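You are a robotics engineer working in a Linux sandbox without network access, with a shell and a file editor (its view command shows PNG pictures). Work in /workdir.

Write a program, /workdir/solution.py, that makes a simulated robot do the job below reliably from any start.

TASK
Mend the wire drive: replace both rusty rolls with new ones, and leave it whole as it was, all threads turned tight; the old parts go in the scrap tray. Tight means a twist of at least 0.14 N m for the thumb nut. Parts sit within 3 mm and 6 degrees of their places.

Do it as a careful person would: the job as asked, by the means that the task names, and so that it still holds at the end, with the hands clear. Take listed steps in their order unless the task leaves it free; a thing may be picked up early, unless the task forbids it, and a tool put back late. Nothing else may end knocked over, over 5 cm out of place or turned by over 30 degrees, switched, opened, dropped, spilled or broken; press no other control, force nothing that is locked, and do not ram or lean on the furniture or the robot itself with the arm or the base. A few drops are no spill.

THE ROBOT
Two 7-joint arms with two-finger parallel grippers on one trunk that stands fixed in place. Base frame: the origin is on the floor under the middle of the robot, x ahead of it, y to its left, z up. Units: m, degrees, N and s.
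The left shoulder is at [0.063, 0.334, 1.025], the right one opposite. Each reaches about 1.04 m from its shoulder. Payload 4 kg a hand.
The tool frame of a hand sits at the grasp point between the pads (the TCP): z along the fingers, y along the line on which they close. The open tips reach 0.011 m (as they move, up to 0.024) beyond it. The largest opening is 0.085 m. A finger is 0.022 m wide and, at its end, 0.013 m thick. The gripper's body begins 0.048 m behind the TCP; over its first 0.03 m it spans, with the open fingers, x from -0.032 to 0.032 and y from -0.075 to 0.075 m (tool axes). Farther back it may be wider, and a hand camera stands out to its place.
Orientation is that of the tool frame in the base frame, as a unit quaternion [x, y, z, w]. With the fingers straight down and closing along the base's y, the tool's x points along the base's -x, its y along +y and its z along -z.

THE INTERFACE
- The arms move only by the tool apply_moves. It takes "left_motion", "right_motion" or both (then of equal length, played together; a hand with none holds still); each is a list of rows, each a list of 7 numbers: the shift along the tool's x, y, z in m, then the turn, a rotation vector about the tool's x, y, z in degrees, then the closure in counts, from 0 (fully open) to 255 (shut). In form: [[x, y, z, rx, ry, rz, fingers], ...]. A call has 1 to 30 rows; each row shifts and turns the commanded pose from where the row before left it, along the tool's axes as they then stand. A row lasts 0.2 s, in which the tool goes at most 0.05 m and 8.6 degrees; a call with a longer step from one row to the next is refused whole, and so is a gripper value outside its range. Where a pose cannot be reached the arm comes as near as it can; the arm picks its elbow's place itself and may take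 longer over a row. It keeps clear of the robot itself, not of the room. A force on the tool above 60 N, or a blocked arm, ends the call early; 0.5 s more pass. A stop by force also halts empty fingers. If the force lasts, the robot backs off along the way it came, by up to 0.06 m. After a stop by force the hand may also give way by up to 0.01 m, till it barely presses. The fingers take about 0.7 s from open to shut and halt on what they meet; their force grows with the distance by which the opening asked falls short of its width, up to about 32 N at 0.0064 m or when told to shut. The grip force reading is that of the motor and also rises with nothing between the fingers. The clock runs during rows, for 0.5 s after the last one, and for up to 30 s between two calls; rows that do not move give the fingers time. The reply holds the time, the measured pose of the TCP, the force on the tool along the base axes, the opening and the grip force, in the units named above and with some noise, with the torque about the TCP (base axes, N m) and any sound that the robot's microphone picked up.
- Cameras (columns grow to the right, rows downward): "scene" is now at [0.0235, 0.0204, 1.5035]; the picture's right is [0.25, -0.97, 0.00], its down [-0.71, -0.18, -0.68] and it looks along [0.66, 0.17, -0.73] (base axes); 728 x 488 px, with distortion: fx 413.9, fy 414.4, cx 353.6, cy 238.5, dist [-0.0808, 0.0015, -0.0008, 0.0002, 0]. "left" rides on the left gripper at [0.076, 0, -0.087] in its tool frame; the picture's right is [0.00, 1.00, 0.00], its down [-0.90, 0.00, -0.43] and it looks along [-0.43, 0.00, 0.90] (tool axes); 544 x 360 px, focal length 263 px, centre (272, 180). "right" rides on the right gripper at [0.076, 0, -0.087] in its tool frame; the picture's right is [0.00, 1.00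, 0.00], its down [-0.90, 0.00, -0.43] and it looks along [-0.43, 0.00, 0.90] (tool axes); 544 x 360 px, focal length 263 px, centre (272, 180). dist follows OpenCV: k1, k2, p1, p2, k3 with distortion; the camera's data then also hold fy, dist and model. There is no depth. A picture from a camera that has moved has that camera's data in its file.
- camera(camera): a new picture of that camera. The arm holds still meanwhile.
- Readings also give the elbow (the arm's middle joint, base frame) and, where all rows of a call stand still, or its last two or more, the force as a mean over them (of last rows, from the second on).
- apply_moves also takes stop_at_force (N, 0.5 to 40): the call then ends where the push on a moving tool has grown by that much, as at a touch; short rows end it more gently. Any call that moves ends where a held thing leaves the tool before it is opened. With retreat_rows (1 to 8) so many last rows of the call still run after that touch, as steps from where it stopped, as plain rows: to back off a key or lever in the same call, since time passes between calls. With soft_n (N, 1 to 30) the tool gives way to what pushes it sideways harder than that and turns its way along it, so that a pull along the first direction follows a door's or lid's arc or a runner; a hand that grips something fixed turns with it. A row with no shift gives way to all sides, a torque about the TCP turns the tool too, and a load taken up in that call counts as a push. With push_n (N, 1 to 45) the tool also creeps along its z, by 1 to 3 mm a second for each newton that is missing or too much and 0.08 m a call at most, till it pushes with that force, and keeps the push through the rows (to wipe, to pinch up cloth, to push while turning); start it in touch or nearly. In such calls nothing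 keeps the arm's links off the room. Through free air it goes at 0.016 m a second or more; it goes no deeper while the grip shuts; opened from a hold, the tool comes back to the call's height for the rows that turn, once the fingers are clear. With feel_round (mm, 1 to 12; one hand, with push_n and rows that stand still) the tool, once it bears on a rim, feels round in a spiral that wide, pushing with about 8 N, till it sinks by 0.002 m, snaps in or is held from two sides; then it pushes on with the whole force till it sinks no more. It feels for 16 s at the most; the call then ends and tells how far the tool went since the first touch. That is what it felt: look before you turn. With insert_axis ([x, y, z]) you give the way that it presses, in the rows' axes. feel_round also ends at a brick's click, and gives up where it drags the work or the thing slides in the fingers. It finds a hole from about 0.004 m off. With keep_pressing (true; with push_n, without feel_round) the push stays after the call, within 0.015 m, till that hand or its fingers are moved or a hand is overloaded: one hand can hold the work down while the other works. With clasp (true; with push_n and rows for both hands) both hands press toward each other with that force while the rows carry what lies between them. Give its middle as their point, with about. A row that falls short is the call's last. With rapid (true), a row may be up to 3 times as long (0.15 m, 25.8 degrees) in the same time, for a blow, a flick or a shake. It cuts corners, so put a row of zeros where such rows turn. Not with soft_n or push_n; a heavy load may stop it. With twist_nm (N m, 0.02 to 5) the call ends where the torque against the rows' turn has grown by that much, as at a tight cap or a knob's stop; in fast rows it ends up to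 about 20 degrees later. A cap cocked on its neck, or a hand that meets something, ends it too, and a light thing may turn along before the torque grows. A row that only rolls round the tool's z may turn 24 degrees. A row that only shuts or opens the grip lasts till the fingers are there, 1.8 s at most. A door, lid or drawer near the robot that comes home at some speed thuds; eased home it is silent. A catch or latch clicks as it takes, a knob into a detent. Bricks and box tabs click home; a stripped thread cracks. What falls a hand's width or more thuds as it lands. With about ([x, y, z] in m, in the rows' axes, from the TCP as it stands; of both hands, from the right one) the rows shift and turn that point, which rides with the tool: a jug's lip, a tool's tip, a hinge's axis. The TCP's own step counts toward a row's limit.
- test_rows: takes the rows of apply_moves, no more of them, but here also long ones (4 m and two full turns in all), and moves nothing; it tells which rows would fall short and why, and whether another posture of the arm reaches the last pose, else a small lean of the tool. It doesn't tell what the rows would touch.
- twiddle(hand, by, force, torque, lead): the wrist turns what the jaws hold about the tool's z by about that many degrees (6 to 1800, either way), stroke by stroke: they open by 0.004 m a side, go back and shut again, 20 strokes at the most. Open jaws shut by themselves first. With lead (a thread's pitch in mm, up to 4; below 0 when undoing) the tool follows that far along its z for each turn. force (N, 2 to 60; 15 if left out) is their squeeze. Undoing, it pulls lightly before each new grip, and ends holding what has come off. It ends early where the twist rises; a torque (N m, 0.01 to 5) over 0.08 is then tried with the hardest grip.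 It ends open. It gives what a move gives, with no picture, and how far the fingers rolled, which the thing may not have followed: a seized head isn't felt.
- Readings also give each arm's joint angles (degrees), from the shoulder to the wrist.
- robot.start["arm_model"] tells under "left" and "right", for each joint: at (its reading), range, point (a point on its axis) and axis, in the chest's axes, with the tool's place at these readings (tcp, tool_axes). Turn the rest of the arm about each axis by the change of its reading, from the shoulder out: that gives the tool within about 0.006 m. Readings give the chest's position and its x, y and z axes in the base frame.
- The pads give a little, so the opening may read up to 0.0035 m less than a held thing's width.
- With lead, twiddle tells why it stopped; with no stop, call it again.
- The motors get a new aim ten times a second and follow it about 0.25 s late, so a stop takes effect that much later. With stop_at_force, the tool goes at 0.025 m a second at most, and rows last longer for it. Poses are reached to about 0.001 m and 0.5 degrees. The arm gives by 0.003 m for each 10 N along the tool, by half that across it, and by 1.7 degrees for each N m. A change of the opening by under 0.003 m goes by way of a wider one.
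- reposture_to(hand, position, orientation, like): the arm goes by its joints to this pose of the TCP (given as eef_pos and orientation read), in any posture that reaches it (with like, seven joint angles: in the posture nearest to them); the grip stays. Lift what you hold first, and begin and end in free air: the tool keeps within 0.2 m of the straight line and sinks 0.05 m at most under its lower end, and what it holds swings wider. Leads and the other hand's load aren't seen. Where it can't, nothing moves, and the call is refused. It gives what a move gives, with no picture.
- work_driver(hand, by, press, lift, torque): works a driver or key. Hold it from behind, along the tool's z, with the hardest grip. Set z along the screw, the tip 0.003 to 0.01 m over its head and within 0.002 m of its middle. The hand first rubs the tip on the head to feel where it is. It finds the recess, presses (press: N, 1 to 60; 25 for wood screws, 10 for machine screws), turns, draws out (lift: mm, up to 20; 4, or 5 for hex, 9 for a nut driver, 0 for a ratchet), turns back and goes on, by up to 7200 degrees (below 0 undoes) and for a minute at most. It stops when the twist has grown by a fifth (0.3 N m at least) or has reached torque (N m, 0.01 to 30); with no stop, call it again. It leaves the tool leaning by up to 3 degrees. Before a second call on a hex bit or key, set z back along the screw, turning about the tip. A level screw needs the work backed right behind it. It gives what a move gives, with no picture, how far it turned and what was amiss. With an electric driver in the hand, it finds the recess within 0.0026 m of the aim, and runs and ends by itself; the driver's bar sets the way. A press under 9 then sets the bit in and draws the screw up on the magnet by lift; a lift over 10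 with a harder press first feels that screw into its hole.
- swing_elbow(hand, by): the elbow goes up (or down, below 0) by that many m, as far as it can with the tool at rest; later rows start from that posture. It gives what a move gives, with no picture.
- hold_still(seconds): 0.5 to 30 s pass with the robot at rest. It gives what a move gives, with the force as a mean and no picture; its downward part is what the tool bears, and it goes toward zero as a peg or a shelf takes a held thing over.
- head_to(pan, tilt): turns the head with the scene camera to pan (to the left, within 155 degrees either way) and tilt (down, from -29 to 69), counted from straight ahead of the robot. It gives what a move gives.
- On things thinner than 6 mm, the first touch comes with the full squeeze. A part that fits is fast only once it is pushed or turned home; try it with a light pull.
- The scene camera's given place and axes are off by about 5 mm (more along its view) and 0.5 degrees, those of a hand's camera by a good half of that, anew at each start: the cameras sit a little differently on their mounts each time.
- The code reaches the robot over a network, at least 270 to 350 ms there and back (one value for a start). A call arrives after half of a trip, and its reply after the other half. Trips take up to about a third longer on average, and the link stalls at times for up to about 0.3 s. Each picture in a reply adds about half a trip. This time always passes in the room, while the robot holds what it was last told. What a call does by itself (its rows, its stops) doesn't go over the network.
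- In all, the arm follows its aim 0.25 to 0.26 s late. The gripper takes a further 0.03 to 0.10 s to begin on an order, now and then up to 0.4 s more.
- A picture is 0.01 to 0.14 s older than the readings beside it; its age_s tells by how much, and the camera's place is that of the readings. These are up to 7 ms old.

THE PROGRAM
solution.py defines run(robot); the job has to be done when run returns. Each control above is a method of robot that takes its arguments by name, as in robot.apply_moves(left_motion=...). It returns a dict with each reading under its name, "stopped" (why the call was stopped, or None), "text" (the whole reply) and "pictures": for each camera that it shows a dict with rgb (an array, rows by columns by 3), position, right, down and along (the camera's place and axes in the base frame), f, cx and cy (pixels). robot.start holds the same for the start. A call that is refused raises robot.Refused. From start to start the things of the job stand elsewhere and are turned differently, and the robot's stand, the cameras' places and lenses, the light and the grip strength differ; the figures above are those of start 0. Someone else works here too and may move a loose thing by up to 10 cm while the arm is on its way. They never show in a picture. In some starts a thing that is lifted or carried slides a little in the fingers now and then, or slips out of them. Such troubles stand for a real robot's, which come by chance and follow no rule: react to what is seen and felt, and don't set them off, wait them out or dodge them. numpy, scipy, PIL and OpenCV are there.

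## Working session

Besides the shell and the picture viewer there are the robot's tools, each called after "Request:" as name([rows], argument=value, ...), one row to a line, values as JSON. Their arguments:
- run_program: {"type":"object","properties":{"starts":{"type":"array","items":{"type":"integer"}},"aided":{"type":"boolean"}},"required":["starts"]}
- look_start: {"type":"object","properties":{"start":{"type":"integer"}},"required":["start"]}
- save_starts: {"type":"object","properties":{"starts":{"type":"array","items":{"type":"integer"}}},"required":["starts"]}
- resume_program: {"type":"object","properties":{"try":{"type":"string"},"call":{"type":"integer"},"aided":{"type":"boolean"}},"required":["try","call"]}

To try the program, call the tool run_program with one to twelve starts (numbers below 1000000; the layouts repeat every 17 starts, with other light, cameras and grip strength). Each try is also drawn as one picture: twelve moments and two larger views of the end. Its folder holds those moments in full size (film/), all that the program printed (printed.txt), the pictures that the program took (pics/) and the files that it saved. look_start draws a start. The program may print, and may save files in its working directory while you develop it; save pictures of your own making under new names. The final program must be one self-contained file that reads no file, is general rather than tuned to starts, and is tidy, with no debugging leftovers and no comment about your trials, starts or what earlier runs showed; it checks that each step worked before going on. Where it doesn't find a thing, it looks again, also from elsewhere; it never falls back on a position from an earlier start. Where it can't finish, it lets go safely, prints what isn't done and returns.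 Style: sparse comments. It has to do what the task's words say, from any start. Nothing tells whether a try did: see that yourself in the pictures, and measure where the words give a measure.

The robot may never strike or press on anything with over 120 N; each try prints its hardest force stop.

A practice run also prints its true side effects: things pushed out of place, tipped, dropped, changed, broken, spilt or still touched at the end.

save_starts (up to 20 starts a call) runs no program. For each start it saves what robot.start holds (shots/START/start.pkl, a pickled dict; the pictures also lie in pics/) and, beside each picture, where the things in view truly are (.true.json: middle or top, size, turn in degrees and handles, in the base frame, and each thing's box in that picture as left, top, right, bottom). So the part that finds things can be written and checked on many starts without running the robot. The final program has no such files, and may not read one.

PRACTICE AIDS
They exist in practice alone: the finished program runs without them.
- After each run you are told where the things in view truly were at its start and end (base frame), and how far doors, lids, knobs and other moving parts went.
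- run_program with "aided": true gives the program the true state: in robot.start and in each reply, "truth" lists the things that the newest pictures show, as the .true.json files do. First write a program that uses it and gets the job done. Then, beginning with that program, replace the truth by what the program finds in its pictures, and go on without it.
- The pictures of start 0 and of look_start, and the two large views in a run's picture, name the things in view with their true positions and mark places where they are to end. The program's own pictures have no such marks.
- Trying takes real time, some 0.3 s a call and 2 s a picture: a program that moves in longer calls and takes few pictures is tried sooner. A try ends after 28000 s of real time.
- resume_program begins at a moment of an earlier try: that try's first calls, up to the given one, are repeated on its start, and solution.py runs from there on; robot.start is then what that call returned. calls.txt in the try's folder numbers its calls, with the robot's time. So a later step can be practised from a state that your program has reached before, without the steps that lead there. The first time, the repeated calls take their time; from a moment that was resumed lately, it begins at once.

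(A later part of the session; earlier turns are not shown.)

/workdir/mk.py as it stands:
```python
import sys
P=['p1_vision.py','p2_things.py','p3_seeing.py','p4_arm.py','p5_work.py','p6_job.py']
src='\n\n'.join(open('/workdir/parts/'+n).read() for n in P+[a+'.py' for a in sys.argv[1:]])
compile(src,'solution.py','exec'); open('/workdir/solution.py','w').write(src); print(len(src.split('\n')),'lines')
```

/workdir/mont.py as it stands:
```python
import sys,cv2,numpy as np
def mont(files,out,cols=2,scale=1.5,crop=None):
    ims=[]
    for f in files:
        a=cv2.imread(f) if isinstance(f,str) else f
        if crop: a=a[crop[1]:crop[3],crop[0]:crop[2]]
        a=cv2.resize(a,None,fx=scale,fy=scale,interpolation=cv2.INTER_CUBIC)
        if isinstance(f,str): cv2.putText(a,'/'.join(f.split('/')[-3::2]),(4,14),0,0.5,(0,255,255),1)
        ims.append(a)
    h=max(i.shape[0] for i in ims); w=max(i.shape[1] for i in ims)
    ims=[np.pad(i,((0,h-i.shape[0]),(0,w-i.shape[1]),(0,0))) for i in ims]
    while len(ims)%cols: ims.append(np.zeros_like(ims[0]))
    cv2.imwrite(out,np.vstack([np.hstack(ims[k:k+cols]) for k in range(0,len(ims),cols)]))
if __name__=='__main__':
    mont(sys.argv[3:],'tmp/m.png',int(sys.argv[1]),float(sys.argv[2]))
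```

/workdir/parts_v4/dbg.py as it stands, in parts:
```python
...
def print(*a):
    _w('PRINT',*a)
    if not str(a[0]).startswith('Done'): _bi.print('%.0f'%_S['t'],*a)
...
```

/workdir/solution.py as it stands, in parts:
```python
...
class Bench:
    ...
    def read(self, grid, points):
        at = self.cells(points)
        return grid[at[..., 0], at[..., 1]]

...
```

Request:
run_program(starts=[512,513], aided=true)

```text
start 512: the program ran to its end; ended at 184 s after 128 calls; force stops 0; side effects: none; picture: runs/030_start512/film.png
truly, at the start (base frame, m): new roll middle [0.538, -0.125, 0.746], turned 42.0 degrees; new roll middle [0.602, 0.095, 0.746], turned -124.0 degrees; keeper bar middle [0.704, 0.12, 0.819], turned -90.0 degrees; thumb nut middle [0.704, 0.156, 0.833], turned -90.0 degrees; thumb nut middle [0.704, 0.084, 0.833], turned -90.0 degrees; rusty roll middle [0.704, 0.156, 0.809], turned -90.0 degrees; rusty roll middle [0.704, 0.084, 0.809], turned -90.0 degrees; scrap top [0.605, 0.293, 0.744], turned -111.0 degrees; scrap tray middle [0.605, 0.293, 0.755], turned -111.0 degrees; roll board middle [0.701, -0.095, 0.75], turned -90.0 degrees
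truly, at the end (base frame, m): new roll middle [0.538, -0.125, 0.746], turned 42.0 degrees; new roll middle [0.602, 0.095, 0.746], turned -124.0 degrees; keeper bar middle [0.704, 0.12, 0.819], turned -90.0 degrees; thumb nut middle [0.704, 0.156, 0.833], turned -90.0 degrees; thumb nut middle [0.704, 0.084, 0.833], turned -90.0 degrees; rusty roll middle [0.704, 0.156, 0.809], turned -90.0 degrees; rusty roll middle [0.704, 0.084, 0.809], turned -90.0 degrees; scrap top [0.605, 0.293, 0.744], turned -111.0 degrees; scrap tray middle [0.605, 0.293, 0.755], turned -111.0 degrees; roll board middle [0.701, -0.095, 0.75], turned -90.0 degrees
Done: find.
Done: measure.
width 0.0255 36.5 [0.36, 0.37, 0.43, 0.31, 0.2, 0.19, 0.19, 0.12, 0.02, 0.26, 0.36, 0.47]
width 0.0259 37.0 [0.2, 0.21, 0.12, 0.1, 0.14, 0.29, 0.37, 0.45, 0.32, 0.3, 0.27, 0.15]
width 0.0252 36.7 [0.17, 0.34, 0.44, 0.45, 0.31, 0.36, 0.25, 0.19, 0.15, -0.1, 0.19, 0.32]
width 0.0259 36.6 [0.37, 0.28, 0.21, 0.17, 0.06, 0.08, 0.21, 0.38, 0.51, 0.34, 0.26, 0.27]
fingers rolled: 90.0
Done: over.

start 513: the program ran to its end; ended at 182 s after 128 calls; force stops 0; side effects: none; picture: runs/030_start513/film.png
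truly, at the start (base frame, m): new roll middle [0.689, -0.046, 0.758], turned -39.0 degrees; new roll middle [0.634, 0.194, 0.746], turned -13.0 degrees; keeper bar middle [0.704, 0.17, 0.819], turned -90.0 degrees; thumb nut middle [0.704, 0.206, 0.833], turned -90.0 degrees; thumb nut middle [0.704, 0.134, 0.833], turned -90.0 degrees; rusty roll middle [0.704, 0.206, 0.809], turned -90.0 degrees; rusty roll middle [0.704, 0.134, 0.809], turned -90.0 degrees; scrap top [0.714, 0.432, 0.744], turned -52.0 degrees; roll board middle [0.752, -0.002, 0.75], turned -73.0 degrees
truly, at the end (base frame, m): new roll middle [0.689, -0.046, 0.758], turned -39.0 degrees; new roll middle [0.634, 0.194, 0.746], turned -13.0 degrees; keeper bar middle [0.704, 0.17, 0.819], turned -90.0 degrees; thumb nut middle [0.704, 0.206, 0.833], turned -90.0 degrees; thumb nut middle [0.704, 0.134, 0.833], turned -90.0 degrees; rusty roll middle [0.704, 0.206, 0.809], turned -90.0 degrees; rusty roll middle [0.704, 0.134, 0.809], turned -90.0 degrees; scrap top [0.714, 0.432, 0.744], turned -52.0 degrees; roll board middle [0.752, -0.002, 0.75], turned -73.0 degrees; scrap tray middle [0.714, 0.432, 0.755], turned -52.0 degrees; long mitred tube middle [0.651, -0.6, 0.75], turned -180.0 degrees; short mitred tube middle [0.651, -0.66, 0.75], turned -180.0 degrees
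Done: find.
Done: measure.
width 0.0253 31.1 [0.24, 0.34, 0.41, 0.43, 0.39, 0.2, 0.25, 0.25, 0.12, 0.04, 0.23, 0.35]
width 0.0261 30.6 [0.35, 0.26, 0.25, 0.22, 0.19, 0.05, 0.26, 0.39, 0.46, 0.41, 0.35, 0.33]
width 0.0252 30.6 [0.09, 0.11, 0.31, 0.37, 0.39, 0.4, 0.28, 0.27, 0.24, 0.18, 0.17, 0.06]
width 0.0259 31.2 [0.41, 0.32, 0.29, 0.14, 0.23, 0.17, 0.05, 0.19, 0.33, 0.44, 0.41, 0.24]
fingers rolled: 90.0
Done: over.
```

```bash
cd /workdir && python3 mk.py
```

```text
1705 lines
```

```bash
cd /workdir && sed -n 1,60p parts/dbg.py | cut -c1-220; ls runs/019_start300 | head
```

```text
# ---- development tracing ----
import json as _json, functools as _ft, builtins as _bi, traceback as _tb, time as _time
_log=open('log.txt','w',buffering=1); _S={'t':0,'truth':None,'n':0,'job':None}
np.set_printoptions(suppress=True,linewidth=200,legacy='1.25')
def _w(*a): _log.write('%6.1f '%_S['t']+' '.join(str(x) for x in a)+'\n')
def print(*a):
    _w('PRINT',*a)
    if not str(a[0]).startswith('Done'): _bi.print('%.0f'%_S['t'],*a)
def _b(p):
    j=_S['job']
    return (np.round(local(j.bench.pose,p)*1000,1) if j and j.bench else np.round(np.array(p)*1000,1)).tolist()
def _f(x):
    if isinstance(x,Pose): return '<%s tilt%.0f>'%(_b(x.p),min(tilt_of(x),180-tilt_of(x)) if abs(x.R[2,2])>2 else tilt_of(x))
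    if isinstance(x,Fit): return 'Fit(%s s%.2f v%.2f)'%(_f(x.pose),x.score,x.seen)
    if isinstance(x,Thing): return x.kind.name
    if isinstance(x,Kind): return x.name
    if isinstance(x,Arm): return x.side
    if isinstance(x,View): return 'v%s'%getattr(x,'n','')
    if isinstance(x,np.ndarray): return str(_b(x)) if x.shape==(3,) else 'arr'
    if isinstance(x,(list,tuple)): return '['+' '.join(_f(y) for y in x[:4])+']'
    if isinstance(x,float): return '%.4g'%x
    if isinstance(x,Workshop): return ''
    return str(x)[:30]
def _trace(owner,name):
    fn=getattr(owner,name) if owner else globals()[name]
    @_ft.wraps(fn)
    def g(*a,**k):
        t0=_time.process_time(); r=fn(*a,**k); dt=_time.process_time()-t0
        _w('  >',name,*[_f(x) for x in a],'->',_f(r),'cpu%.1f'%dt if dt>1 and not owner else ''); return r
    if owner: setattr(owner,name,g)
    else: globals()[name]=g
for _n in('find_drive','examine'): _trace(None,_n)
for _n in('plan_grasp','plan_release','settled','confirm'): _trace(Workshop,_n)
for _n in('is_seated','rolls_in_tray','holds_on','tighten'): _trace(Job,_n)
_trace(Bench,'find'); _trace(Arm,'twist')
_fit=fit
def fit(shape,start,views,spread,*a,**k):
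    r=_fit(shape,start,views,spread,*a,**k)
    import sys
    who=sys._getframe(1).f_code.co_name
    if who in('measure','arm_for','scrap','is_seated'): _w('  > fit',who,_f(start),_f(r),np.round(r.pose.p,4),'mount',np.round(views[0].camera.mount*1000,1) if k.get('calibrate') else '')
    if who=='attempt' and sys._getframe(2).f_code.co_name!='examine': _S['rs']=max(_S.get('rs',0),r.score)
    return r
_regard=Workshop.regard
def _reg(self,thing,view):
    _S['rs']=0; _regard(self,thing,view); o=''
    ts=[t for t in _S['truth'] or [] if t['name']==thing.kind.name]
    if ts:
        t=min(ts,key=lambda t:norm(np.array(t['centre'])-view.tool.p)); o='true %s tilt %s'%(np.round(local(view.tool,t['centre'])*1000,1),t['tilt'])
    _w('  > regard',thing.kind.name,np.round(thing.grip.p*1000,1),'askew %.1f'%angle(thing.grip.R[:,2],-EZ),'s%.2f'%_S['rs'],thing.sure,o)
Workshop.regard=_reg
_vinit=View.__init__
def _vi(self,*a,**k): _vinit(self,*a,**k); self.n=_S['n']
View.__init__=_vi
class _Robot:
    def __init__(s,r): s._r=r; s.start=r.start; s.Refused=r.Refused; s.views=[]; s.last=dict(r.start)
    def __getattr__(s,name):
        fn=getattr(s._r,name)
        def g(**k):
            _S['n']+=1
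calls.txt
film.png
ground.png
log.txt
printed.txt
solution.py
views.json
```

```bash
cd /workdir && sed -n 61,80p parts/dbg.py | cut -c1-260; grep -v '  >' runs/019_start300/log.txt | sed -n 3,6p | cut -c1-220
```

```text
            r0=fn(**k); s.last.update(r0); r=dict(s.last); r['truth']=r0.get('truth'); r['stopped']=r0.get('stopped'); _S['t']=r['time_s']
            side='left' if 'left_motion' in k else 'right' if 'right_motion' in k else k.get('hand') or k.get('camera')
            if side not in('left','right'): _w(_S['n'],name,k); return r0
            R=Rotation.from_quat(r[side+'_orientation']).as_matrix(); q=r[side+'_joint angles']; o=''
            if name=='camera':
                _S['truth']=r.get('truth'); j=_S['job']
                arm=[a for a in j.arms if a.side==side][0]
                s.views.append(dict(n=_S['n'],side=side,p=r[side+'_eef_pos'],q=r[side+'_orientation'],w=r[side+'_grip_width'],truth=r.get('truth'),mount=arm.camera.mount.tolist(),bench=[j.bench.pose.p.tolist(),j.bench.pose.R.tolist()]))
                _json.dump(s.views,open('views.json','w'))
                o='PIC '+' '.join('%s%s%s'%(t['name'].split()[0][:3],[round(x) for x in _b(t['centre'])],'t%d'%t['tilt'] if t['tilt'] else '') for t in r.get('truth') or [] if 'centre' in t and norm(np.array(t['centre'])-r[side+'_eef_pos'])<0.22)
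            elif name=='swing_elbow': o='SWING'
            elif name=='apply_moves':
                rows=np.array(k[side+'_motion']); o='%dr rz%.0f g%d %s'%(len(rows),rows[:,5].sum(),rows[-1,6],{a:b for a,b in k.items() if 'motion' not in a} or '')
            _w(_S['n'],side[0],_b(r[side+'_eef_pos']),'ln%.1f'%angle(R[:,2],-EZ),'j3 %.0f j4 %.0f j7 %.0f eY%.0f'%(q[2],q[3],q[6],_b(r[side+'_elbow'])[1]),'w%.1f'%(r[side+'_grip_width']*1000),'F',r[side+'_force'],'Tz',r[side+'_ft_torque'][2],o,('STOP '+r['stop
               *[l for l in r['text'].split('\n') if not l.startswith(('left','right','chest','head','time','mean','pict','truth')) and len(l)<300 and name!='camera' and not (r['stopped'] and r['stopped'] in l)])
            return r0
        return g
_jinit=Job.__init__
def _ji(self,r): _jinit(self,r); _S['job']=self
Job.__init__=_ji
  13.0 2 l [-49.7, 16.8, 258.6] ln12.1 j3 11 j4 61 j7 -17 eY147 w85.1 F [0.9, 0.6, -0.3] Tz 0.0 25r rz180 g1  
  13.0 3 l [-49.7, 16.8, 258.6] ln12.1 j3 11 j4 61 j7 -17 eY147 w85.1 F [0.9, 0.6, -0.3] Tz 0.0 PIC kee[6, 2, 80] thu[6, 38, 94] thu[6, -34, 94] rus[6, 38, 70] rus[6, -34, 70] 
  17.5 4 l [-40.0, -30.5, 259.4] ln12.1 j3 2 j4 32 j7 48 eY90 w85.1 F [0.8, 0.0, 0.5] Tz 0.0 13r rz80 g1  
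  17.5 5 l [-40.0, -30.5, 259.4] ln12.1 j3 2 j4 32 j7 48 eY90 w85.1 F [0.8, 0.0, 0.5] Tz 0.0 PIC kee[6, 2, 80] thu[6, 38, 94] thu[6, -34, 94] rus[6, 38, 70] rus[6, -34, 70] 
```

```bash
cd /workdir && python3 - <<'EOF'
import glob,re,numpy as np
for f in sorted(glob.glob('runs/019*/log.txt')):
    v=[float(m.group(1)) for l in open(f) if 'PIC' not in l and re.search(r' w8[45]\.\d ',l) and (m:=re.search(r'Tz (-?[\d.]+)',l))]
    print(f[5:17],len(v),'mean %.4f sd %.3f'%(np.mean(v),np.std(v)))
EOF
diff <(python3 - <<'EOF'
print(open('/workdir/runs/027_start518/solution.py').read())
EOF
) <(cat solution.py; echo) && echo same as 027
```

```text
019_start300 32 mean 0.0003 sd 0.017
019_start301 30 mean -0.0053 sd 0.020
019_start302 36 mean 0.0089 sd 0.018
019_start303 32 mean 0.0041 sd 0.023
019_start304 30 mean 0.0043 sd 0.020
019_start305 31 mean -0.0006 sd 0.021
019_start306 29 mean 0.0059 sd 0.018
019_start307 33 mean 0.0070 sd 0.018
019_start308 31 mean -0.0035 sd 0.019
019_start309 30 mean -0.0013 sd 0.021
019_start310 35 mean -0.0034 sd 0.020
019_start311 28 mean -0.0014 sd 0.018
same as 027
```

Request:
run_program(starts=[600,601,602,603,604,605,606,607,608,609,610,611])

```text
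start 600: the program ran to its end; ended at 937 s after 406 calls; force stops 0; side effects: none; picture: runs/031_start600/film.png
truly, at the start (base frame, m): new roll middle [0.732, 0.195, 0.748], turned -160.0 degrees; new roll middle [0.6, 0.323, 0.746], turned 141.0 degrees; keeper bar middle [0.704, 0.32, 0.819], turned -90.0 degrees; thumb nut middle [0.704, 0.356, 0.833], turned -90.0 degrees; thumb nut middle [0.704, 0.284, 0.833], turned -90.0 degrees; rusty roll middle [0.704, 0.356, 0.809], turned -90.0 degrees; rusty roll middle [0.704, 0.284, 0.809], turned -90.0 degrees; scrap top [0.715, 0.554, 0.744], turned -95.0 degrees
truly, at the end (base frame, m): new roll middle [0.705, 0.356, 0.809], turned -162.0 degrees; new roll middle [0.704, 0.284, 0.809], turned 36.0 degrees; keeper bar middle [0.703, 0.321, 0.819], turned -90.0 degrees; thumb nut middle [0.704, 0.356, 0.833], turned -179.0 degrees; thumb nut middle [0.704, 0.284, 0.833], turned -86.0 degrees; rusty roll middle [0.717, 0.582, 0.75], turned 105.0 degrees; rusty roll middle [0.713, 0.531, 0.75], turned 75.0 degrees; scrap top [0.715, 0.554, 0.744], turned -95.0 degrees; roll board middle [0.701, 0.105, 0.75], turned -90.0 degrees; scrap tray middle [0.715, 0.554, 0.755], turned -95.0 degrees
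Done: find the drive.
Done: measure the drive.
Done: look over the bench.
Done: take the left thumb nut off.
Done: take the right thumb nut off.
Done: take the keeper bar off.
Done: put the left rusty roll in the scrap tray.
Done: put the right rusty roll in the scrap tray.
Trying again: the new roll does not show where it was.
Done: fit the left new roll.
Done: fit the right new roll.
Done: put the keeper bar back.
The thumb nut took a twist of 0.20 N m.
Done: screw the left thumb nut on tight.
The thumb nut took a twist of 0.23 N m.
Done: screw the right thumb nut on tight.
Done: check the work.

start 601: the program ran to its end; ended at 962 s after 411 calls; force stops 0; side effects: none; picture: runs/031_start601/film.png
truly, at the start (base frame, m): new roll middle [0.547, -0.088, 0.746], turned -66.0 degrees; new roll middle [0.598, 0.07, 0.746], turned -12.0 degrees; keeper bar middle [0.704, 0.12, 0.819], turned -90.0 degrees; thumb nut middle [0.704, 0.156, 0.833], turned -90.0 degrees; thumb nut middle [0.704, 0.084, 0.833], turned -90.0 degrees; rusty roll middle [0.704, 0.156, 0.809], turned -90.0 degrees; rusty roll middle [0.704, 0.084, 0.809], turned -90.0 degrees; scrap top [0.727, 0.339, 0.744], turned -58.0 degrees; roll board middle [0.701, -0.095, 0.75], turned -90.0 degrees; scrap tray middle [0.727, 0.339, 0.755], turned -58.0 degrees
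truly, at the end (base frame, m): new roll middle [0.703, 0.156, 0.809], turned -80.0 degrees; new roll middle [0.704, 0.084, 0.809], turned -117.0 degrees; keeper bar middle [0.705, 0.119, 0.819], turned -90.0 degrees; thumb nut middle [0.704, 0.156, 0.833], turned 180.0 degrees; thumb nut middle [0.704, 0.084, 0.833], turned -89.0 degrees; rusty roll middle [0.74, 0.319, 0.75], turned -60.0 degrees; rusty roll middle [0.714, 0.358, 0.75], turned 105.0 degrees; scrap top [0.727, 0.339, 0.744], turned -58.0 degrees; scrap tray middle [0.727, 0.339, 0.755], turned -58.0 degrees; roll board middle [0.701, -0.095, 0.75], turned -90.0 degrees
Done: find the drive.
Done: measure the drive.
Done: look over the bench.
Done: take the left thumb nut off.
Done: take the right thumb nut off.
Done: take the keeper bar off.
Done: put the left rusty roll in the scrap tray.
Done: put the right rusty roll in the scrap tray.
Done: fit the left new roll.
Done: fit the right new roll.
Done: put the keeper bar back.
The thumb nut took a twist of 0.20 N m.
Done: screw the left thumb nut on tight.
The thumb nut took a twist of 0.18 N m.
Done: screw the right thumb nut on tight.
Done: check the work.

start 602: the program ran to its end; ended at 914 s after 387 calls; force stops 0; side effects: none; picture: runs/031_start602/film.png
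truly, at the start (base frame, m): new roll middle [0.569, 0.097, 0.746], turned -32.0 degrees; new roll middle [0.645, 0.044, 0.746], turned -86.0 degrees; keeper bar middle [0.704, 0.17, 0.819], turned -90.0 degrees; thumb nut middle [0.704, 0.206, 0.833], turned -90.0 degrees; thumb nut middle [0.704, 0.134, 0.833], turned -90.0 degrees; rusty roll middle [0.704, 0.206, 0.809], turned -90.0 degrees; rusty roll middle [0.704, 0.134, 0.809], turned -90.0 degrees; scrap top [0.712, 0.414, 0.744], turned -111.0 degrees; roll board middle [0.701, -0.045, 0.75], turned -90.0 degrees; scrap tray middle [0.712, 0.414, 0.755], turned -111.0 degrees
truly, at the end (base frame, m): new roll middle [0.704, 0.134, 0.809], turned -76.0 degrees; new roll middle [0.705, 0.206, 0.809], turned -71.0 degrees; keeper bar middle [0.704, 0.17, 0.819], turned -90.0 degrees; thumb nut middle [0.704, 0.206, 0.833], turned 76.0 degrees; thumb nut middle [0.704, 0.134, 0.833], turned -159.0 degrees; rusty roll middle [0.722, 0.438, 0.75], turned -105.0 degrees; rusty roll middle [0.703, 0.39, 0.75], turned 60.0 degrees; scrap top [0.712, 0.414, 0.744], turned -111.0 degrees; roll board middle [0.701, -0.045, 0.75], turned -90.0 degrees; scrap tray middle [0.712, 0.414, 0.755], turned -111.0 degrees
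Done: find the drive.
Done: measure the drive.
Done: look over the bench.
Done: take the left thumb nut off.
Done: take the right thumb nut off.
Done: take the keeper bar off.
Done: put the left rusty roll in the scrap tray.
Done: put the right rusty roll in the scrap tray.
Done: fit the left new roll.
Done: fit the right new roll.
Done: put the keeper bar back.
The thumb nut took a twist of 0.19 N m.
Done: screw the left thumb nut on tight.
The thumb nut took a twist of 0.19 N m.
Done: screw the right thumb nut on tight.
Done: check the work.

start 603: the program ran to its end; ended at 1044 s after 439 calls; force stops 0; side effects: none; picture: runs/031_start603/film.png
truly, at the start (base frame, m): new roll middle [0.673, -0.133, 0.758], turned -174.0 degrees; new roll middle [0.603, 0.06, 0.746], turned 39.0 degrees; keeper bar middle [0.704, 0.12, 0.819], turned -90.0 degrees; thumb nut middle [0.704, 0.156, 0.833], turned -90.0 degrees; thumb nut middle [0.704, 0.084, 0.833], turned -90.0 degrees; rusty roll middle [0.704, 0.156, 0.809], turned -90.0 degrees; rusty roll middle [0.704, 0.084, 0.809], turned -90.0 degrees; scrap top [0.619, 0.268, 0.744], turned -105.0 degrees; roll board middle [0.658, -0.11, 0.75], turned -89.0 degrees; scrap tray middle [0.619, 0.268, 0.755], turned -105.0 degrees
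truly, at the end (base frame, m): new roll middle [0.704, 0.156, 0.809], turned -144.0 degrees; new roll middle [0.704, 0.084, 0.809], turned -51.0 degrees; keeper bar middle [0.704, 0.121, 0.819], turned -90.0 degrees; thumb nut middle [0.704, 0.156, 0.833], turned -87.0 degrees; thumb nut middle [0.704, 0.084, 0.833], turned -156.0 degrees; rusty roll middle [0.613, 0.243, 0.75], turned -75.0 degrees; rusty roll middle [0.625, 0.295, 0.75], turned 60.0 degrees; scrap top [0.619, 0.268, 0.744], turned -105.0 degrees; scrap tray middle [0.619, 0.268, 0.755], turned -105.0 degrees; roll board middle [0.658, -0.11, 0.75], turned -89.0 degrees
Done: find the drive.
Done: measure the drive.
Done: look over the bench.
Done: take the left thumb nut off.
Done: take the right thumb nut off.
Trying again: the fingers did not close on the keeper bar.
Done: take the keeper bar off.
Done: put the left rusty roll in the scrap tray.
Done: put the right rusty roll in the scrap tray.
Done: fit the left new roll.
Done: fit the right new roll.
Done: put the keeper bar back.
The thumb nut took a twist of 0.20 N m.
Done: screw the left thumb nut on tight.
The thumb nut took a twist of 0.20 N m.
Done: screw the right thumb nut on tight.
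Done: check the work.

start 604: the program ran to its end; ended at 947 s after 412 calls; force stops 0; side effects: none; picture: runs/031_start604/film.png
truly, at the start (base frame, m): new roll middle [0.391, -0.626, 0.758], turned 177.0 degrees; new roll middle [0.596, -0.345, 0.746], turned -46.0 degrees; keeper bar middle [0.653, -0.484, 0.819], turned -135.0 degrees; thumb nut middle [0.679, -0.458, 0.833], turned -135.0 degrees; thumb nut middle [0.628, -0.509, 0.833], turned -135.0 degrees; rusty roll middle [0.679, -0.458, 0.809], turned -135.0 degrees; rusty roll middle [0.628, -0.509, 0.809], turned -135.0 degrees; scrap top [0.779, -0.297, 0.744], turned -156.0 degrees; roll board middle [0.464, -0.655, 0.75], turned -127.0 degrees
truly, at the end (base frame, m): new roll middle [0.628, -0.508, 0.809], turned -1.0 degrees; new roll middle [0.679, -0.458, 0.809], turned 44.0 degrees; keeper bar middle [0.653, -0.484, 0.819], turned -135.0 degrees; thumb nut middle [0.679, -0.458, 0.833], turned -160.0 degrees; thumb nut middle [0.628, -0.509, 0.833], turned -149.0 degrees; rusty roll middle [0.754, -0.306, 0.75], turned -150.0 degrees; rusty roll middle [0.802, -0.287, 0.75], turned 179.0 degrees; scrap top [0.779, -0.297, 0.744], turned -156.0 degrees; roll board middle [0.464, -0.655, 0.75], turned -127.0 degrees; scrap tray middle [0.779, -0.297, 0.755], turned -156.0 degrees
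Done: find the drive.
Done: measure the drive.
Done: look over the bench.
Done: take the left thumb nut off.
Done: take the right thumb nut off.
Done: take the keeper bar off.
Done: put the left rusty roll in the scrap tray.
Done: put the right rusty roll in the scrap tray.
Done: fit the left new roll.
Done: fit the right new roll.
Done: put the keeper bar back.
The thumb nut took a twist of 0.20 N m.
Done: screw the left thumb nut on tight.
The thumb nut took a twist of 0.23 N m.
Done: screw the right thumb nut on tight.
Done: check the work.

start 605: the program ran to its end; ended at 978 s after 427 calls; force stops 0; side effects: none; picture: runs/031_start605/film.png
truly, at the start (base frame, m): new roll middle [0.398, -0.48, 0.746], turned 64.0 degrees; new roll middle [0.292, -0.709, 0.746], turned -35.0 degrees; keeper bar middle [0.547, -0.519, 0.819], turned -135.0 degrees; thumb nut middle [0.573, -0.494, 0.833], turned -135.0 degrees; thumb nut middle [0.522, -0.544, 0.833], turned -135.0 degrees; rusty roll middle [0.573, -0.494, 0.809], turned -135.0 degrees; rusty roll middle [0.522, -0.544, 0.809], turned -135.0 degrees; scrap top [0.769, -0.387, 0.744], turned -168.0 degrees; roll board middle [0.393, -0.669, 0.75], turned -135.0 degrees
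truly, at the end (base frame, m): new roll middle [0.521, -0.544, 0.809], turned -177.0 degrees; new roll middle [0.573, -0.493, 0.809], turned 88.0 degrees; keeper bar middle [0.547, -0.518, 0.819], turned -135.0 degrees; thumb nut middle [0.573, -0.494, 0.833], turned -178.0 degrees; thumb nut middle [0.522, -0.544, 0.833], turned 70.0 degrees; rusty roll middle [0.791, -0.383, 0.75], turned -150.0 degrees; rusty roll middle [0.736, -0.394, 0.75], turned 0.0 degrees; scrap top [0.769, -0.387, 0.744], turned -168.0 degrees; roll board middle [0.393, -0.669, 0.75], turned -135.0 degrees; scrap tray middle [0.769, -0.387, 0.755], turned -168.0 degrees
Done: find the drive.
Done: measure the drive.
Done: look over the bench.
Done: take the left thumb nut off.
Done: take the right thumb nut off.
Done: take the keeper bar off.
Done: put the left rusty roll in the scrap tray.
Done: put the right rusty roll in the scrap tray.
Trying again: the fingers met something beside the new roll.
Done: fit the left new roll.
Done: fit the right new roll.
Done: put the keeper bar back.
The thumb nut took a twist of 0.25 N m.
Done: screw the left thumb nut on tight.
The thumb nut took a twist of 0.20 N m.
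Done: screw the right thumb nut on tight.
Done: check the work.

start 606: the program ran to its end; ended at 1019 s after 465 calls; force stops 0; side effects: none; picture: runs/031_start606/film.png
truly, at the start (base frame, m): new roll middle [0.642, 0.029, 0.746], turned 147.0 degrees; new roll middle [0.632, -0.056, 0.746], turned 158.0 degrees; keeper bar middle [0.704, 0.07, 0.819], turned -90.0 degrees; thumb nut middle [0.704, 0.106, 0.833], turned -90.0 degrees; thumb nut middle [0.704, 0.034, 0.833], turned -90.0 degrees; rusty roll middle [0.704, 0.106, 0.809], turned -90.0 degrees; rusty roll middle [0.704, 0.034, 0.809], turned -90.0 degrees; scrap top [0.733, 0.303, 0.744], turned -89.0 degrees; roll board middle [0.701, -0.145, 0.75], turned -90.0 degrees
truly, at the end (base frame, m): new roll middle [0.704, 0.033, 0.809], turned 57.0 degrees; new roll middle [0.704, 0.106, 0.809], turned 158.0 degrees; keeper bar middle [0.703, 0.07, 0.819], turned -90.0 degrees; thumb nut middle [0.704, 0.106, 0.833], turned 161.0 degrees; thumb nut middle [0.704, 0.034, 0.833], turned -106.0 degrees; rusty roll middle [0.732, 0.326, 0.75], turned 105.0 degrees; rusty roll middle [0.734, 0.278, 0.75], turned -12.0 degrees; scrap top [0.733, 0.303, 0.744], turned -89.0 degrees; roll board middle [0.701, -0.145, 0.75], turned -90.0 degrees; scrap tray middle [0.733, 0.303, 0.755], turned -89.0 degrees
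Done: find the drive.
Done: measure the drive.
Done: look over the bench.
Done: take the left thumb nut off.
Done: take the right thumb nut off.
Done: take the keeper bar off.
Done: put the left rusty roll in the scrap tray.
Trying again: the rusty roll slipped out.
Done: put the right rusty roll in the scrap tray.
Done: fit the left new roll.
Done: fit the right new roll.
Done: put the keeper bar back.
The thumb nut took a twist of 0.29 N m.
Done: screw the left thumb nut on tight.
The thumb nut took a twist of 0.19 N m.
Done: screw the right thumb nut on tight.
Done: check the work.

start 607: the program ran to its end; ended at 961 s after 399 calls; force stops 0; side effects: none; picture: runs/031_start607/film.png
truly, at the start (base frame, m): new roll middle [0.594, -0.041, 0.752], turned 44.0 degrees; new roll middle [0.572, 0.144, 0.746], turned 107.0 degrees; keeper bar middle [0.704, 0.12, 0.819], turned -90.0 degrees; thumb nut middle [0.704, 0.156, 0.833], turned -90.0 degrees; thumb nut middle [0.704, 0.084, 0.833], turned -90.0 degrees; rusty roll middle [0.704, 0.156, 0.809], turned -90.0 degrees; rusty roll middle [0.704, 0.084, 0.809], turned -90.0 degrees; scrap top [0.747, 0.351, 0.744], turned -69.0 degrees; roll board middle [0.613, -0.111, 0.75], turned -119.0 degrees; scrap tray middle [0.747, 0.351, 0.755], turned -69.0 degrees
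truly, at the end (base frame, m): new roll middle [0.704, 0.083, 0.809], turned -105.0 degrees; new roll middle [0.705, 0.156, 0.809], turned 76.0 degrees; keeper bar middle [0.704, 0.12, 0.819], turned -90.0 degrees; thumb nut middle [0.704, 0.156, 0.833], turned 171.0 degrees; thumb nut middle [0.704, 0.084, 0.833], turned -149.0 degrees; rusty roll middle [0.739, 0.375, 0.75], turned 120.0 degrees; rusty roll middle [0.757, 0.328, 0.75], turned 75.0 degrees; scrap top [0.747, 0.351, 0.744], turned -69.0 degrees; roll board middle [0.613, -0.111, 0.75], turned -119.0 degrees; scrap tray middle [0.747, 0.351, 0.755], turned -69.0 degrees
Done: find the drive.
Done: measure the drive.
Done: look over the bench.
Done: take the left thumb nut off.
Done: take the right thumb nut off.
Done: take the keeper bar off.
Done: put the left rusty roll in the scrap tray.
Done: put the right rusty roll in the scrap tray.
Done: fit the left new roll.
Done: fit the right new roll.
Done: put the keeper bar back.
The thumb nut took a twist of 0.21 N m.
Done: screw the left thumb nut on tight.
Trying again: the fingers did not close on the thumb nut.
The thumb nut took a twist of 0.20 N m.
Done: screw the right thumb nut on tight.
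Done: check the work.

start 608: the program ran to its end; ended at 918 s after 413 calls; force stops 0; side effects: none; picture: runs/031_start608/film.png
truly, at the start (base frame, m): new roll middle [0.405, -0.401, 0.746], turned 23.0 degrees; new roll middle [0.391, -0.671, 0.756], turned 16.0 degrees; keeper bar middle [0.512, -0.483, 0.819], turned -135.0 degrees; thumb nut middle [0.538, -0.458, 0.833], turned -135.0 degrees; thumb nut middle [0.487, -0.509, 0.833], turned -135.0 degrees; rusty roll middle [0.538, -0.458, 0.809], turned -135.0 degrees; rusty roll middle [0.487, -0.509, 0.809], turned -135.0 degrees; scrap top [0.591, -0.263, 0.744], turned -137.0 degrees; roll board middle [0.387, -0.618, 0.75], turned -128.0 degrees; scrap tray middle [0.591, -0.263, 0.755], turned -137.0 degrees
truly, at the end (base frame, m): new roll middle [0.537, -0.459, 0.809], turned 128.0 degrees; new roll middle [0.487, -0.509, 0.809], turned -166.0 degrees; keeper bar middle [0.512, -0.484, 0.819], turned -135.0 degrees; thumb nut middle [0.538, -0.458, 0.833], turned -132.0 degrees; thumb nut middle [0.487, -0.509, 0.833], turned 163.0 degrees; rusty roll middle [0.572, -0.28, 0.75], turned -120.0 degrees; rusty roll middle [0.61, -0.246, 0.75], turned 30.0 degrees; scrap top [0.591, -0.263, 0.744], turned -137.0 degrees; roll board middle [0.387, -0.618, 0.75], turned -128.0 degrees; scrap tray middle [0.591, -0.263, 0.755], turned -137.0 degrees
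Done: find the drive.
Done: measure the drive.
Done: look over the bench.
Done: take the left thumb nut off.
Done: take the right thumb nut off.
Done: take the keeper bar off.
Done: put the left rusty roll in the scrap tray.
Done: put the right rusty roll in the scrap tray.
Done: fit the left new roll.
Done: fit the right new roll.
Done: put the keeper bar back.
The thumb nut took a twist of 0.27 N m.
Done: screw the left thumb nut on tight.
The thumb nut took a twist of 0.20 N m.
Done: screw the right thumb nut on tight.
Done: check the work.

start 609: the program ran to its end; ended at 975 s after 436 calls; force stops 0; side effects: none; picture: runs/031_start609/film.png
truly, at the start (base frame, m): new roll middle [0.598, 0.105, 0.746], turned -109.0 degrees; new roll middle [0.562, -0.055, 0.746], turned 102.0 degrees; keeper bar middle [0.704, 0.17, 0.819], turned -90.0 degrees; thumb nut middle [0.704, 0.206, 0.833], turned -90.0 degrees; thumb nut middle [0.704, 0.134, 0.833], turned -90.0 degrees; rusty roll middle [0.704, 0.206, 0.809], turned -90.0 degrees; rusty roll middle [0.704, 0.134, 0.809], turned -90.0 degrees; scrap top [0.665, 0.357, 0.744], turned -70.0 degrees; scrap tray middle [0.665, 0.357, 0.755], turned -70.0 degrees; roll board middle [0.701, -0.045, 0.75], turned -90.0 degrees
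truly, at the end (base frame, m): new roll middle [0.704, 0.133, 0.809], turned 166.0 degrees; new roll middle [0.704, 0.206, 0.809], turned 102.0 degrees; keeper bar middle [0.704, 0.169, 0.819], turned -90.0 degrees; thumb nut middle [0.704, 0.206, 0.833], turned -171.0 degrees; thumb nut middle [0.704, 0.134, 0.833], turned -92.0 degrees; rusty roll middle [0.672, 0.332, 0.75], turned 119.0 degrees; rusty roll middle [0.655, 0.38, 0.75], turned 75.0 degrees; scrap top [0.665, 0.357, 0.744], turned -70.0 degrees; scrap tray middle [0.665, 0.357, 0.755], turned -70.0 degrees; roll board middle [0.701, -0.045, 0.75], turned -90.0 degrees
Done: find the drive.
Done: measure the drive.
Done: look over the bench.
Done: take the left thumb nut off.
Done: take the right thumb nut off.
Done: take the keeper bar off.
Done: put the left rusty roll in the scrap tray.
Done: put the right rusty roll in the scrap tray.
Done: fit the left new roll.
Done: fit the right new roll.
Done: put the keeper bar back.
The thumb nut took a twist of 0.21 N m.
Done: screw the left thumb nut on tight.
The thumb nut took a twist of 0.19 N m.
Done: screw the right thumb nut on tight.
Done: check the work.

start 610: the program ran to its end; ended at 1216 s after 512 calls; force stops 0; side effects: none; picture: runs/031_start610/film.png
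truly, at the start (base frame, m): new roll middle [0.619, 0.134, 0.746], turned 164.0 degrees; new roll middle [0.728, -0.17, 0.746], turned -57.0 degrees; keeper bar middle [0.704, 0.12, 0.819], turned -90.0 degrees; thumb nut middle [0.704, 0.156, 0.833], turned -90.0 degrees; thumb nut middle [0.704, 0.084, 0.833], turned -90.0 degrees; rusty roll middle [0.704, 0.156, 0.809], turned -90.0 degrees; rusty roll middle [0.704, 0.084, 0.809], turned -90.0 degrees; scrap top [0.753, 0.353, 0.744], turned -115.0 degrees; scrap tray middle [0.753, 0.353, 0.755], turned -115.0 degrees; roll board middle [0.701, -0.095, 0.75], turned -90.0 degrees
truly, at the end (base frame, m): new roll middle [0.704, 0.155, 0.809], turned 80.0 degrees; new roll middle [0.704, 0.083, 0.809], turned 51.0 degrees; keeper bar middle [0.705, 0.119, 0.819], turned -90.0 degrees; thumb nut middle [0.704, 0.156, 0.833], turned -95.0 degrees; thumb nut middle [0.704, 0.084, 0.833], turned -95.0 degrees; rusty roll middle [0.764, 0.377, 0.75], turned -105.0 degrees; rusty roll middle [0.741, 0.332, 0.75], turned 30.0 degrees; scrap top [0.753, 0.353, 0.744], turned -115.0 degrees; roll board middle [0.701, -0.095, 0.75], turned -90.0 degrees; scrap tray middle [0.753, 0.353, 0.755], turned -115.0 degrees
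Done: find the drive.
Done: measure the drive.
Done: look over the bench.
Done: take the left thumb nut off.
Done: take the right thumb nut off.
Trying again: the keeper bar slipped out.
Trying again: there was no room to take the keeper bar.
Trying again: there was no room to take the keeper bar.
Done: take the keeper bar off.
Done: put the left rusty roll in the scrap tray.
Done: put the right rusty roll in the scrap tray.
Done: fit the left new roll.
Trying again: the new roll slipped out.
Done: fit the right new roll.
Done: put the keeper bar back.
Trying again: the fingers did not close on the thumb nut.
Trying again: the thumb nut has slid in the fingers.
The thumb nut took a twist of 0.22 N m.
Done: screw the left thumb nut on tight.
The thumb nut took a twist of 0.19 N m.
Done: screw the right thumb nut on tight.
Done: check the work.

start 611: the program ran to its end; ended at 1022 s after 464 calls; force stops 0; side effects: none; picture: runs/031_start611/film.png
truly, at the start (base frame, m): new roll middle [0.745, -0.266, 0.75], turned -39.0 degrees; new roll middle [0.567, -0.498, 0.758], turned -57.0 degrees; keeper bar middle [0.654, -0.342, 0.819], turned -135.0 degrees; thumb nut middle [0.679, -0.317, 0.833], turned -135.0 degrees; thumb nut middle [0.628, -0.367, 0.833], turned -135.0 degrees; rusty roll middle [0.679, -0.317, 0.809], turned -135.0 degrees; rusty roll middle [0.628, -0.367, 0.809], turned -135.0 degrees; scrap top [0.779, -0.123, 0.744], turned -165.0 degrees; scrap tray middle [0.779, -0.123, 0.755], turned -165.0 degrees; roll board middle [0.51, -0.455, 0.75], turned -149.0 degrees
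truly, at the end (base frame, m): new roll middle [0.629, -0.367, 0.809], turned -100.0 degrees; new roll middle [0.679, -0.317, 0.809], turned -38.0 degrees; keeper bar middle [0.653, -0.342, 0.819], turned -135.0 degrees; thumb nut middle [0.679, -0.317, 0.833], turned 146.0 degrees; thumb nut middle [0.628, -0.367, 0.833], turned 138.0 degrees; rusty roll middle [0.755, -0.13, 0.75], turned -135.0 degrees; rusty roll middle [0.803, -0.116, 0.75], turned -165.0 degrees; scrap top [0.779, -0.123, 0.744], turned -165.0 degrees; roll board middle [0.51, -0.455, 0.75], turned -149.0 degrees; scrap tray middle [0.779, -0.123, 0.755], turned -165.0 degrees
Done: find the drive.
Done: measure the drive.
Done: look over the bench.
Done: take the left thumb nut off.
Done: take the right thumb nut off.
Done: take the keeper bar off.
Done: put the left rusty roll in the scrap tray.
Done: put the right rusty roll in the scrap tray.
Done: fit the left new roll.
Trying again: the new roll slipped out.
Done: fit the right new roll.
Done: put the keeper bar back.
The thumb nut took a twist of 0.19 N m.
Done: screw the left thumb nut on tight.
The thumb nut took a twist of 0.20 N m.
Done: screw the right thumb nut on tight.
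Done: check the work.
```

Request:
run_program(starts=[612,613,614,615,616])

```text
start 612: the program ran to its end; ended at 962 s after 415 calls; force stops 0; side effects: none; picture: runs/032_start612/film.png
truly, at the start (base frame, m): new roll middle [0.636, 0.033, 0.746], turned -52.0 degrees; new roll middle [0.619, 0.189, 0.746], turned -20.0 degrees; keeper bar middle [0.704, 0.17, 0.819], turned -90.0 degrees; thumb nut middle [0.704, 0.206, 0.833], turned -90.0 degrees; thumb nut middle [0.704, 0.134, 0.833], turned -90.0 degrees; rusty roll middle [0.704, 0.206, 0.809], turned -90.0 degrees; rusty roll middle [0.704, 0.134, 0.809], turned -90.0 degrees; scrap top [0.622, 0.343, 0.744], turned -66.0 degrees; scrap tray middle [0.622, 0.343, 0.755], turned -66.0 degrees; roll board middle [0.701, -0.045, 0.75], turned -90.0 degrees
truly, at the end (base frame, m): new roll middle [0.703, 0.206, 0.809], turned 172.0 degrees; new roll middle [0.704, 0.133, 0.809], turned -109.0 degrees; keeper bar middle [0.704, 0.169, 0.819], turned -90.0 degrees; thumb nut middle [0.704, 0.206, 0.833], turned -170.0 degrees; thumb nut middle [0.704, 0.134, 0.833], turned -102.0 degrees; rusty roll middle [0.613, 0.366, 0.75], turned -75.0 degrees; rusty roll middle [0.632, 0.319, 0.75], turned -75.0 degrees; scrap top [0.622, 0.343, 0.744], turned -66.0 degrees; scrap tray middle [0.622, 0.343, 0.755], turned -66.0 degrees; roll board middle [0.701, -0.045, 0.75], turned -90.0 degrees
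Done: find the drive.
Done: measure the drive.
Done: look over the bench.
Done: take the left thumb nut off.
Done: take the right thumb nut off.
Done: take the keeper bar off.
Done: put the left rusty roll in the scrap tray.
Done: put the right rusty roll in the scrap tray.
Done: fit the left new roll.
Done: fit the right new roll.
Done: put the keeper bar back.
The thumb nut took a twist of 0.23 N m.
Done: screw the left thumb nut on tight.
The thumb nut took a twist of 0.20 N m.
Done: screw the right thumb nut on tight.
Done: check the work.

start 613: the program ran to its end; ended at 1063 s after 475 calls; force stops 0; side effects: none; picture: runs/032_start613/film.png
truly, at the start (base frame, m): new roll middle [0.719, -0.066, 0.746], turned -51.0 degrees; new roll middle [0.646, 0.157, 0.746], turned 108.0 degrees; keeper bar middle [0.704, 0.22, 0.819], turned -90.0 degrees; thumb nut middle [0.704, 0.256, 0.833], turned -90.0 degrees; thumb nut middle [0.704, 0.184, 0.833], turned -90.0 degrees; rusty roll middle [0.704, 0.256, 0.809], turned -90.0 degrees; rusty roll middle [0.704, 0.184, 0.809], turned -90.0 degrees; scrap top [0.655, 0.433, 0.744], turned -89.0 degrees; scrap tray middle [0.655, 0.433, 0.755], turned -89.0 degrees
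truly, at the end (base frame, m): new roll middle [0.704, 0.255, 0.809], turned -30.0 degrees; new roll middle [0.704, 0.184, 0.809], turned 107.0 degrees; keeper bar middle [0.703, 0.22, 0.819], turned -90.0 degrees; thumb nut middle [0.704, 0.256, 0.833], turned -170.0 degrees; thumb nut middle [0.704, 0.184, 0.833], turned -83.0 degrees; rusty roll middle [0.656, 0.41, 0.75], turned -75.0 degrees; rusty roll middle [0.654, 0.459, 0.75], turned 61.0 degrees; scrap top [0.655, 0.433, 0.744], turned -89.0 degrees; scrap tray middle [0.655, 0.433, 0.755], turned -89.0 degrees; roll board middle [0.701, 0.005, 0.75], turned -90.0 degrees; long mitred tube middle [0.651, -0.55, 0.75], turned -180.0 degrees; short mitred tube middle [0.651, -0.61, 0.75], turned -180.0 degrees; cross tube middle [0.651, -0.67, 0.75], turned 0.0 degrees; locating pin middle [0.821, -0.535, 0.77], turned -90.0 degrees
Done: find the drive.
Done: measure the drive.
Done: look over the bench.
Done: take the left thumb nut off.
Done: take the right thumb nut off.
Done: take the keeper bar off.
Done: put the left rusty roll in the scrap tray.
Done: put the right rusty roll in the scrap tray.
Trying again: the fingers did not close on the new roll.
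Done: fit the left new roll.
Done: fit the right new roll.
Done: put the keeper bar back.
The thumb nut took a twist of 0.19 N m.
Done: screw the left thumb nut on tight.
The thumb nut took a twist of 0.21 N m.
Done: screw the right thumb nut on tight.
Done: check the work.

start 614: the program ran to its end; ended at 918 s after 396 calls; force stops 0; side effects: none; picture: runs/032_start614/film.png
truly, at the start (base frame, m): new roll middle [0.538, -0.125, 0.746], turned 42.0 degrees; new roll middle [0.602, 0.095, 0.746], turned -124.0 degrees; keeper bar middle [0.704, 0.12, 0.819], turned -90.0 degrees; thumb nut middle [0.704, 0.156, 0.833], turned -90.0 degrees; thumb nut middle [0.704, 0.084, 0.833], turned -90.0 degrees; rusty roll middle [0.704, 0.156, 0.809], turned -90.0 degrees; rusty roll middle [0.704, 0.084, 0.809], turned -90.0 degrees; scrap top [0.605, 0.293, 0.744], turned -111.0 degrees; scrap tray middle [0.605, 0.293, 0.755], turned -111.0 degrees; roll board middle [0.701, -0.095, 0.75], turned -90.0 degrees
truly, at the end (base frame, m): new roll middle [0.704, 0.156, 0.809], turned 57.0 degrees; new roll middle [0.705, 0.084, 0.809], turned 146.0 degrees; keeper bar middle [0.705, 0.119, 0.819], turned -90.0 degrees; thumb nut middle [0.704, 0.156, 0.833], turned -171.0 degrees; thumb nut middle [0.704, 0.084, 0.833], turned -88.0 degrees; rusty roll middle [0.599, 0.268, 0.75], turned -105.0 degrees; rusty roll middle [0.616, 0.316, 0.75], turned 45.0 degrees; scrap top [0.606, 0.293, 0.744], turned -111.0 degrees; scrap tray middle [0.606, 0.293, 0.755], turned -111.0 degrees; roll board middle [0.701, -0.095, 0.75], turned -90.0 degrees
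Done: find the drive.
Done: measure the drive.
Done: look over the bench.
Done: take the left thumb nut off.
Done: take the right thumb nut off.
Done: take the keeper bar off.
Done: put the left rusty roll in the scrap tray.
Done: put the right rusty roll in the scrap tray.
Done: fit the left new roll.
Done: fit the right new roll.
Done: put the keeper bar back.
The thumb nut took a twist of 0.23 N m.
Done: screw the left thumb nut on tight.
The thumb nut took a twist of 0.19 N m.
Done: screw the right thumb nut on tight.
Done: check the work.

start 615: the program ran to its end; ended at 967 s after 410 calls; force stops 0; side effects: none; picture: runs/032_start615/film.png
truly, at the start (base frame, m): new roll middle [0.689, -0.046, 0.758], turned -39.0 degrees; new roll middle [0.634, 0.194, 0.746], turned -13.0 degrees; keeper bar middle [0.704, 0.17, 0.819], turned -90.0 degrees; thumb nut middle [0.704, 0.206, 0.833], turned -90.0 degrees; thumb nut middle [0.704, 0.134, 0.833], turned -90.0 degrees; rusty roll middle [0.704, 0.206, 0.809], turned -90.0 degrees; rusty roll middle [0.704, 0.134, 0.809], turned -90.0 degrees; scrap top [0.714, 0.432, 0.744], turned -52.0 degrees; scrap tray middle [0.714, 0.432, 0.755], turned -52.0 degrees
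truly, at the end (base frame, m): new roll middle [0.704, 0.135, 0.809], turned -129.0 degrees; new roll middle [0.704, 0.206, 0.809], turned -104.0 degrees; keeper bar middle [0.705, 0.17, 0.819], turned -90.0 degrees; thumb nut middle [0.704, 0.206, 0.833], turned 178.0 degrees; thumb nut middle [0.704, 0.134, 0.833], turned -99.0 degrees; rusty roll middle [0.729, 0.414, 0.75], turned -60.0 degrees; rusty roll middle [0.698, 0.45, 0.75], turned 89.0 degrees; scrap top [0.714, 0.432, 0.744], turned -52.0 degrees; roll board middle [0.751, -0.003, 0.75], turned -73.0 degrees; scrap tray middle [0.714, 0.432, 0.755], turned -52.0 degrees
Done: find the drive.
Done: measure the drive.
Done: look over the bench.
Done: take the left thumb nut off.
Done: take the right thumb nut off.
Done: take the keeper bar off.
Done: put the left rusty roll in the scrap tray.
Done: put the right rusty roll in the scrap tray.
Done: fit the left new roll.
Done: fit the right new roll.
Done: put the keeper bar back.
The thumb nut took a twist of 0.19 N m.
Done: screw the left thumb nut on tight.
The thumb nut took a twist of 0.20 N m.
Done: screw the right thumb nut on tight.
Done: check the work.

start 616: the program ran to its end; ended at 1051 s after 439 calls; force stops 0; side effects: none; picture: runs/032_start616/film.png
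truly, at the start (base frame, m): new roll middle [0.76, -0.201, 0.746], turned 166.0 degrees; new roll middle [0.562, -0.149, 0.746], turned 30.0 degrees; keeper bar middle [0.704, 0.12, 0.819], turned -90.0 degrees; thumb nut middle [0.704, 0.156, 0.833], turned -90.0 degrees; thumb nut middle [0.704, 0.084, 0.833], turned -90.0 degrees; rusty roll middle [0.704, 0.156, 0.809], turned -90.0 degrees; rusty roll middle [0.704, 0.084, 0.809], turned -90.0 degrees; scrap top [0.693, 0.338, 0.744], turned -85.0 degrees; roll board middle [0.701, -0.095, 0.75], turned -90.0 degrees
truly, at the end (base frame, m): new roll middle [0.704, 0.084, 0.809], turned 0.0 degrees; new roll middle [0.704, 0.157, 0.809], turned 30.0 degrees; keeper bar middle [0.704, 0.12, 0.819], turned -90.0 degrees; thumb nut middle [0.704, 0.156, 0.833], turned -180.0 degrees; thumb nut middle [0.704, 0.084, 0.833], turned -88.0 degrees; rusty roll middle [0.691, 0.362, 0.75], turned 90.0 degrees; rusty roll middle [0.696, 0.312, 0.75], turned 60.0 degrees; scrap top [0.693, 0.338, 0.744], turned -85.0 degrees; scrap tray middle [0.693, 0.338, 0.755], turned -85.0 degrees; roll board middle [0.701, -0.095, 0.75], turned -90.0 degrees
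Done: find the drive.
Done: measure the drive.
Done: look over the bench.
Done: take the left thumb nut off.
Done: take the right thumb nut off.
Done: take the keeper bar off.
Done: put the left rusty roll in the scrap tray.
Done: put the right rusty roll in the scrap tray.
Done: fit the left new roll.
Done: fit the right new roll.
Done: put the keeper bar back.
The thumb nut took a twist of 0.21 N m.
Done: screw the left thumb nut on tight.
The thumb nut took a twist of 0.21 N m.
Done: screw the right thumb nut on tight.
Done: check the work.
```

```bash
cd /workdir && F=$(for d in runs/031_* runs/032_*; do ls $d/pics/*.png | tail -2 | head -1; done); python3 mont.py 5 0.48 $F; cmp solution.py runs/032_start616/solution.py && cmp solution.py runs/031_start600/solution.py && echo identical; grep -c -i 'truth\|open(\|pickle' solution.py; cat runs/027*/printed.txt runs/031*/printed.txt runs/032*/printed.txt | grep 'twist of' | awk '{print $8}' | sort | sed -n '1p;$p'; grep 'Trying' runs/027*/printed.txt runs/031*/printed.txt runs/032*/printed.txt | sed 's/runs\/0.._start//; s/\/printed.txt:Trying again//'
```

```text
identical
0
0.18
0.29
518: the keeper bar slipped out.
600: the new roll does not show where it was.
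603: the fingers did not close on the keeper bar.
605: the fingers met something beside the new roll.
606: the rusty roll slipped out.
607: the fingers did not close on the thumb nut.
610: the keeper bar slipped out.
610: there was no room to take the keeper bar.
610: there was no room to take the keeper bar.
610: the new roll slipped out.
610: the fingers did not close on the thumb nut.
610: the thumb nut has slid in the fingers.
611: the new roll slipped out.
613: the fingers did not close on the new roll.
```

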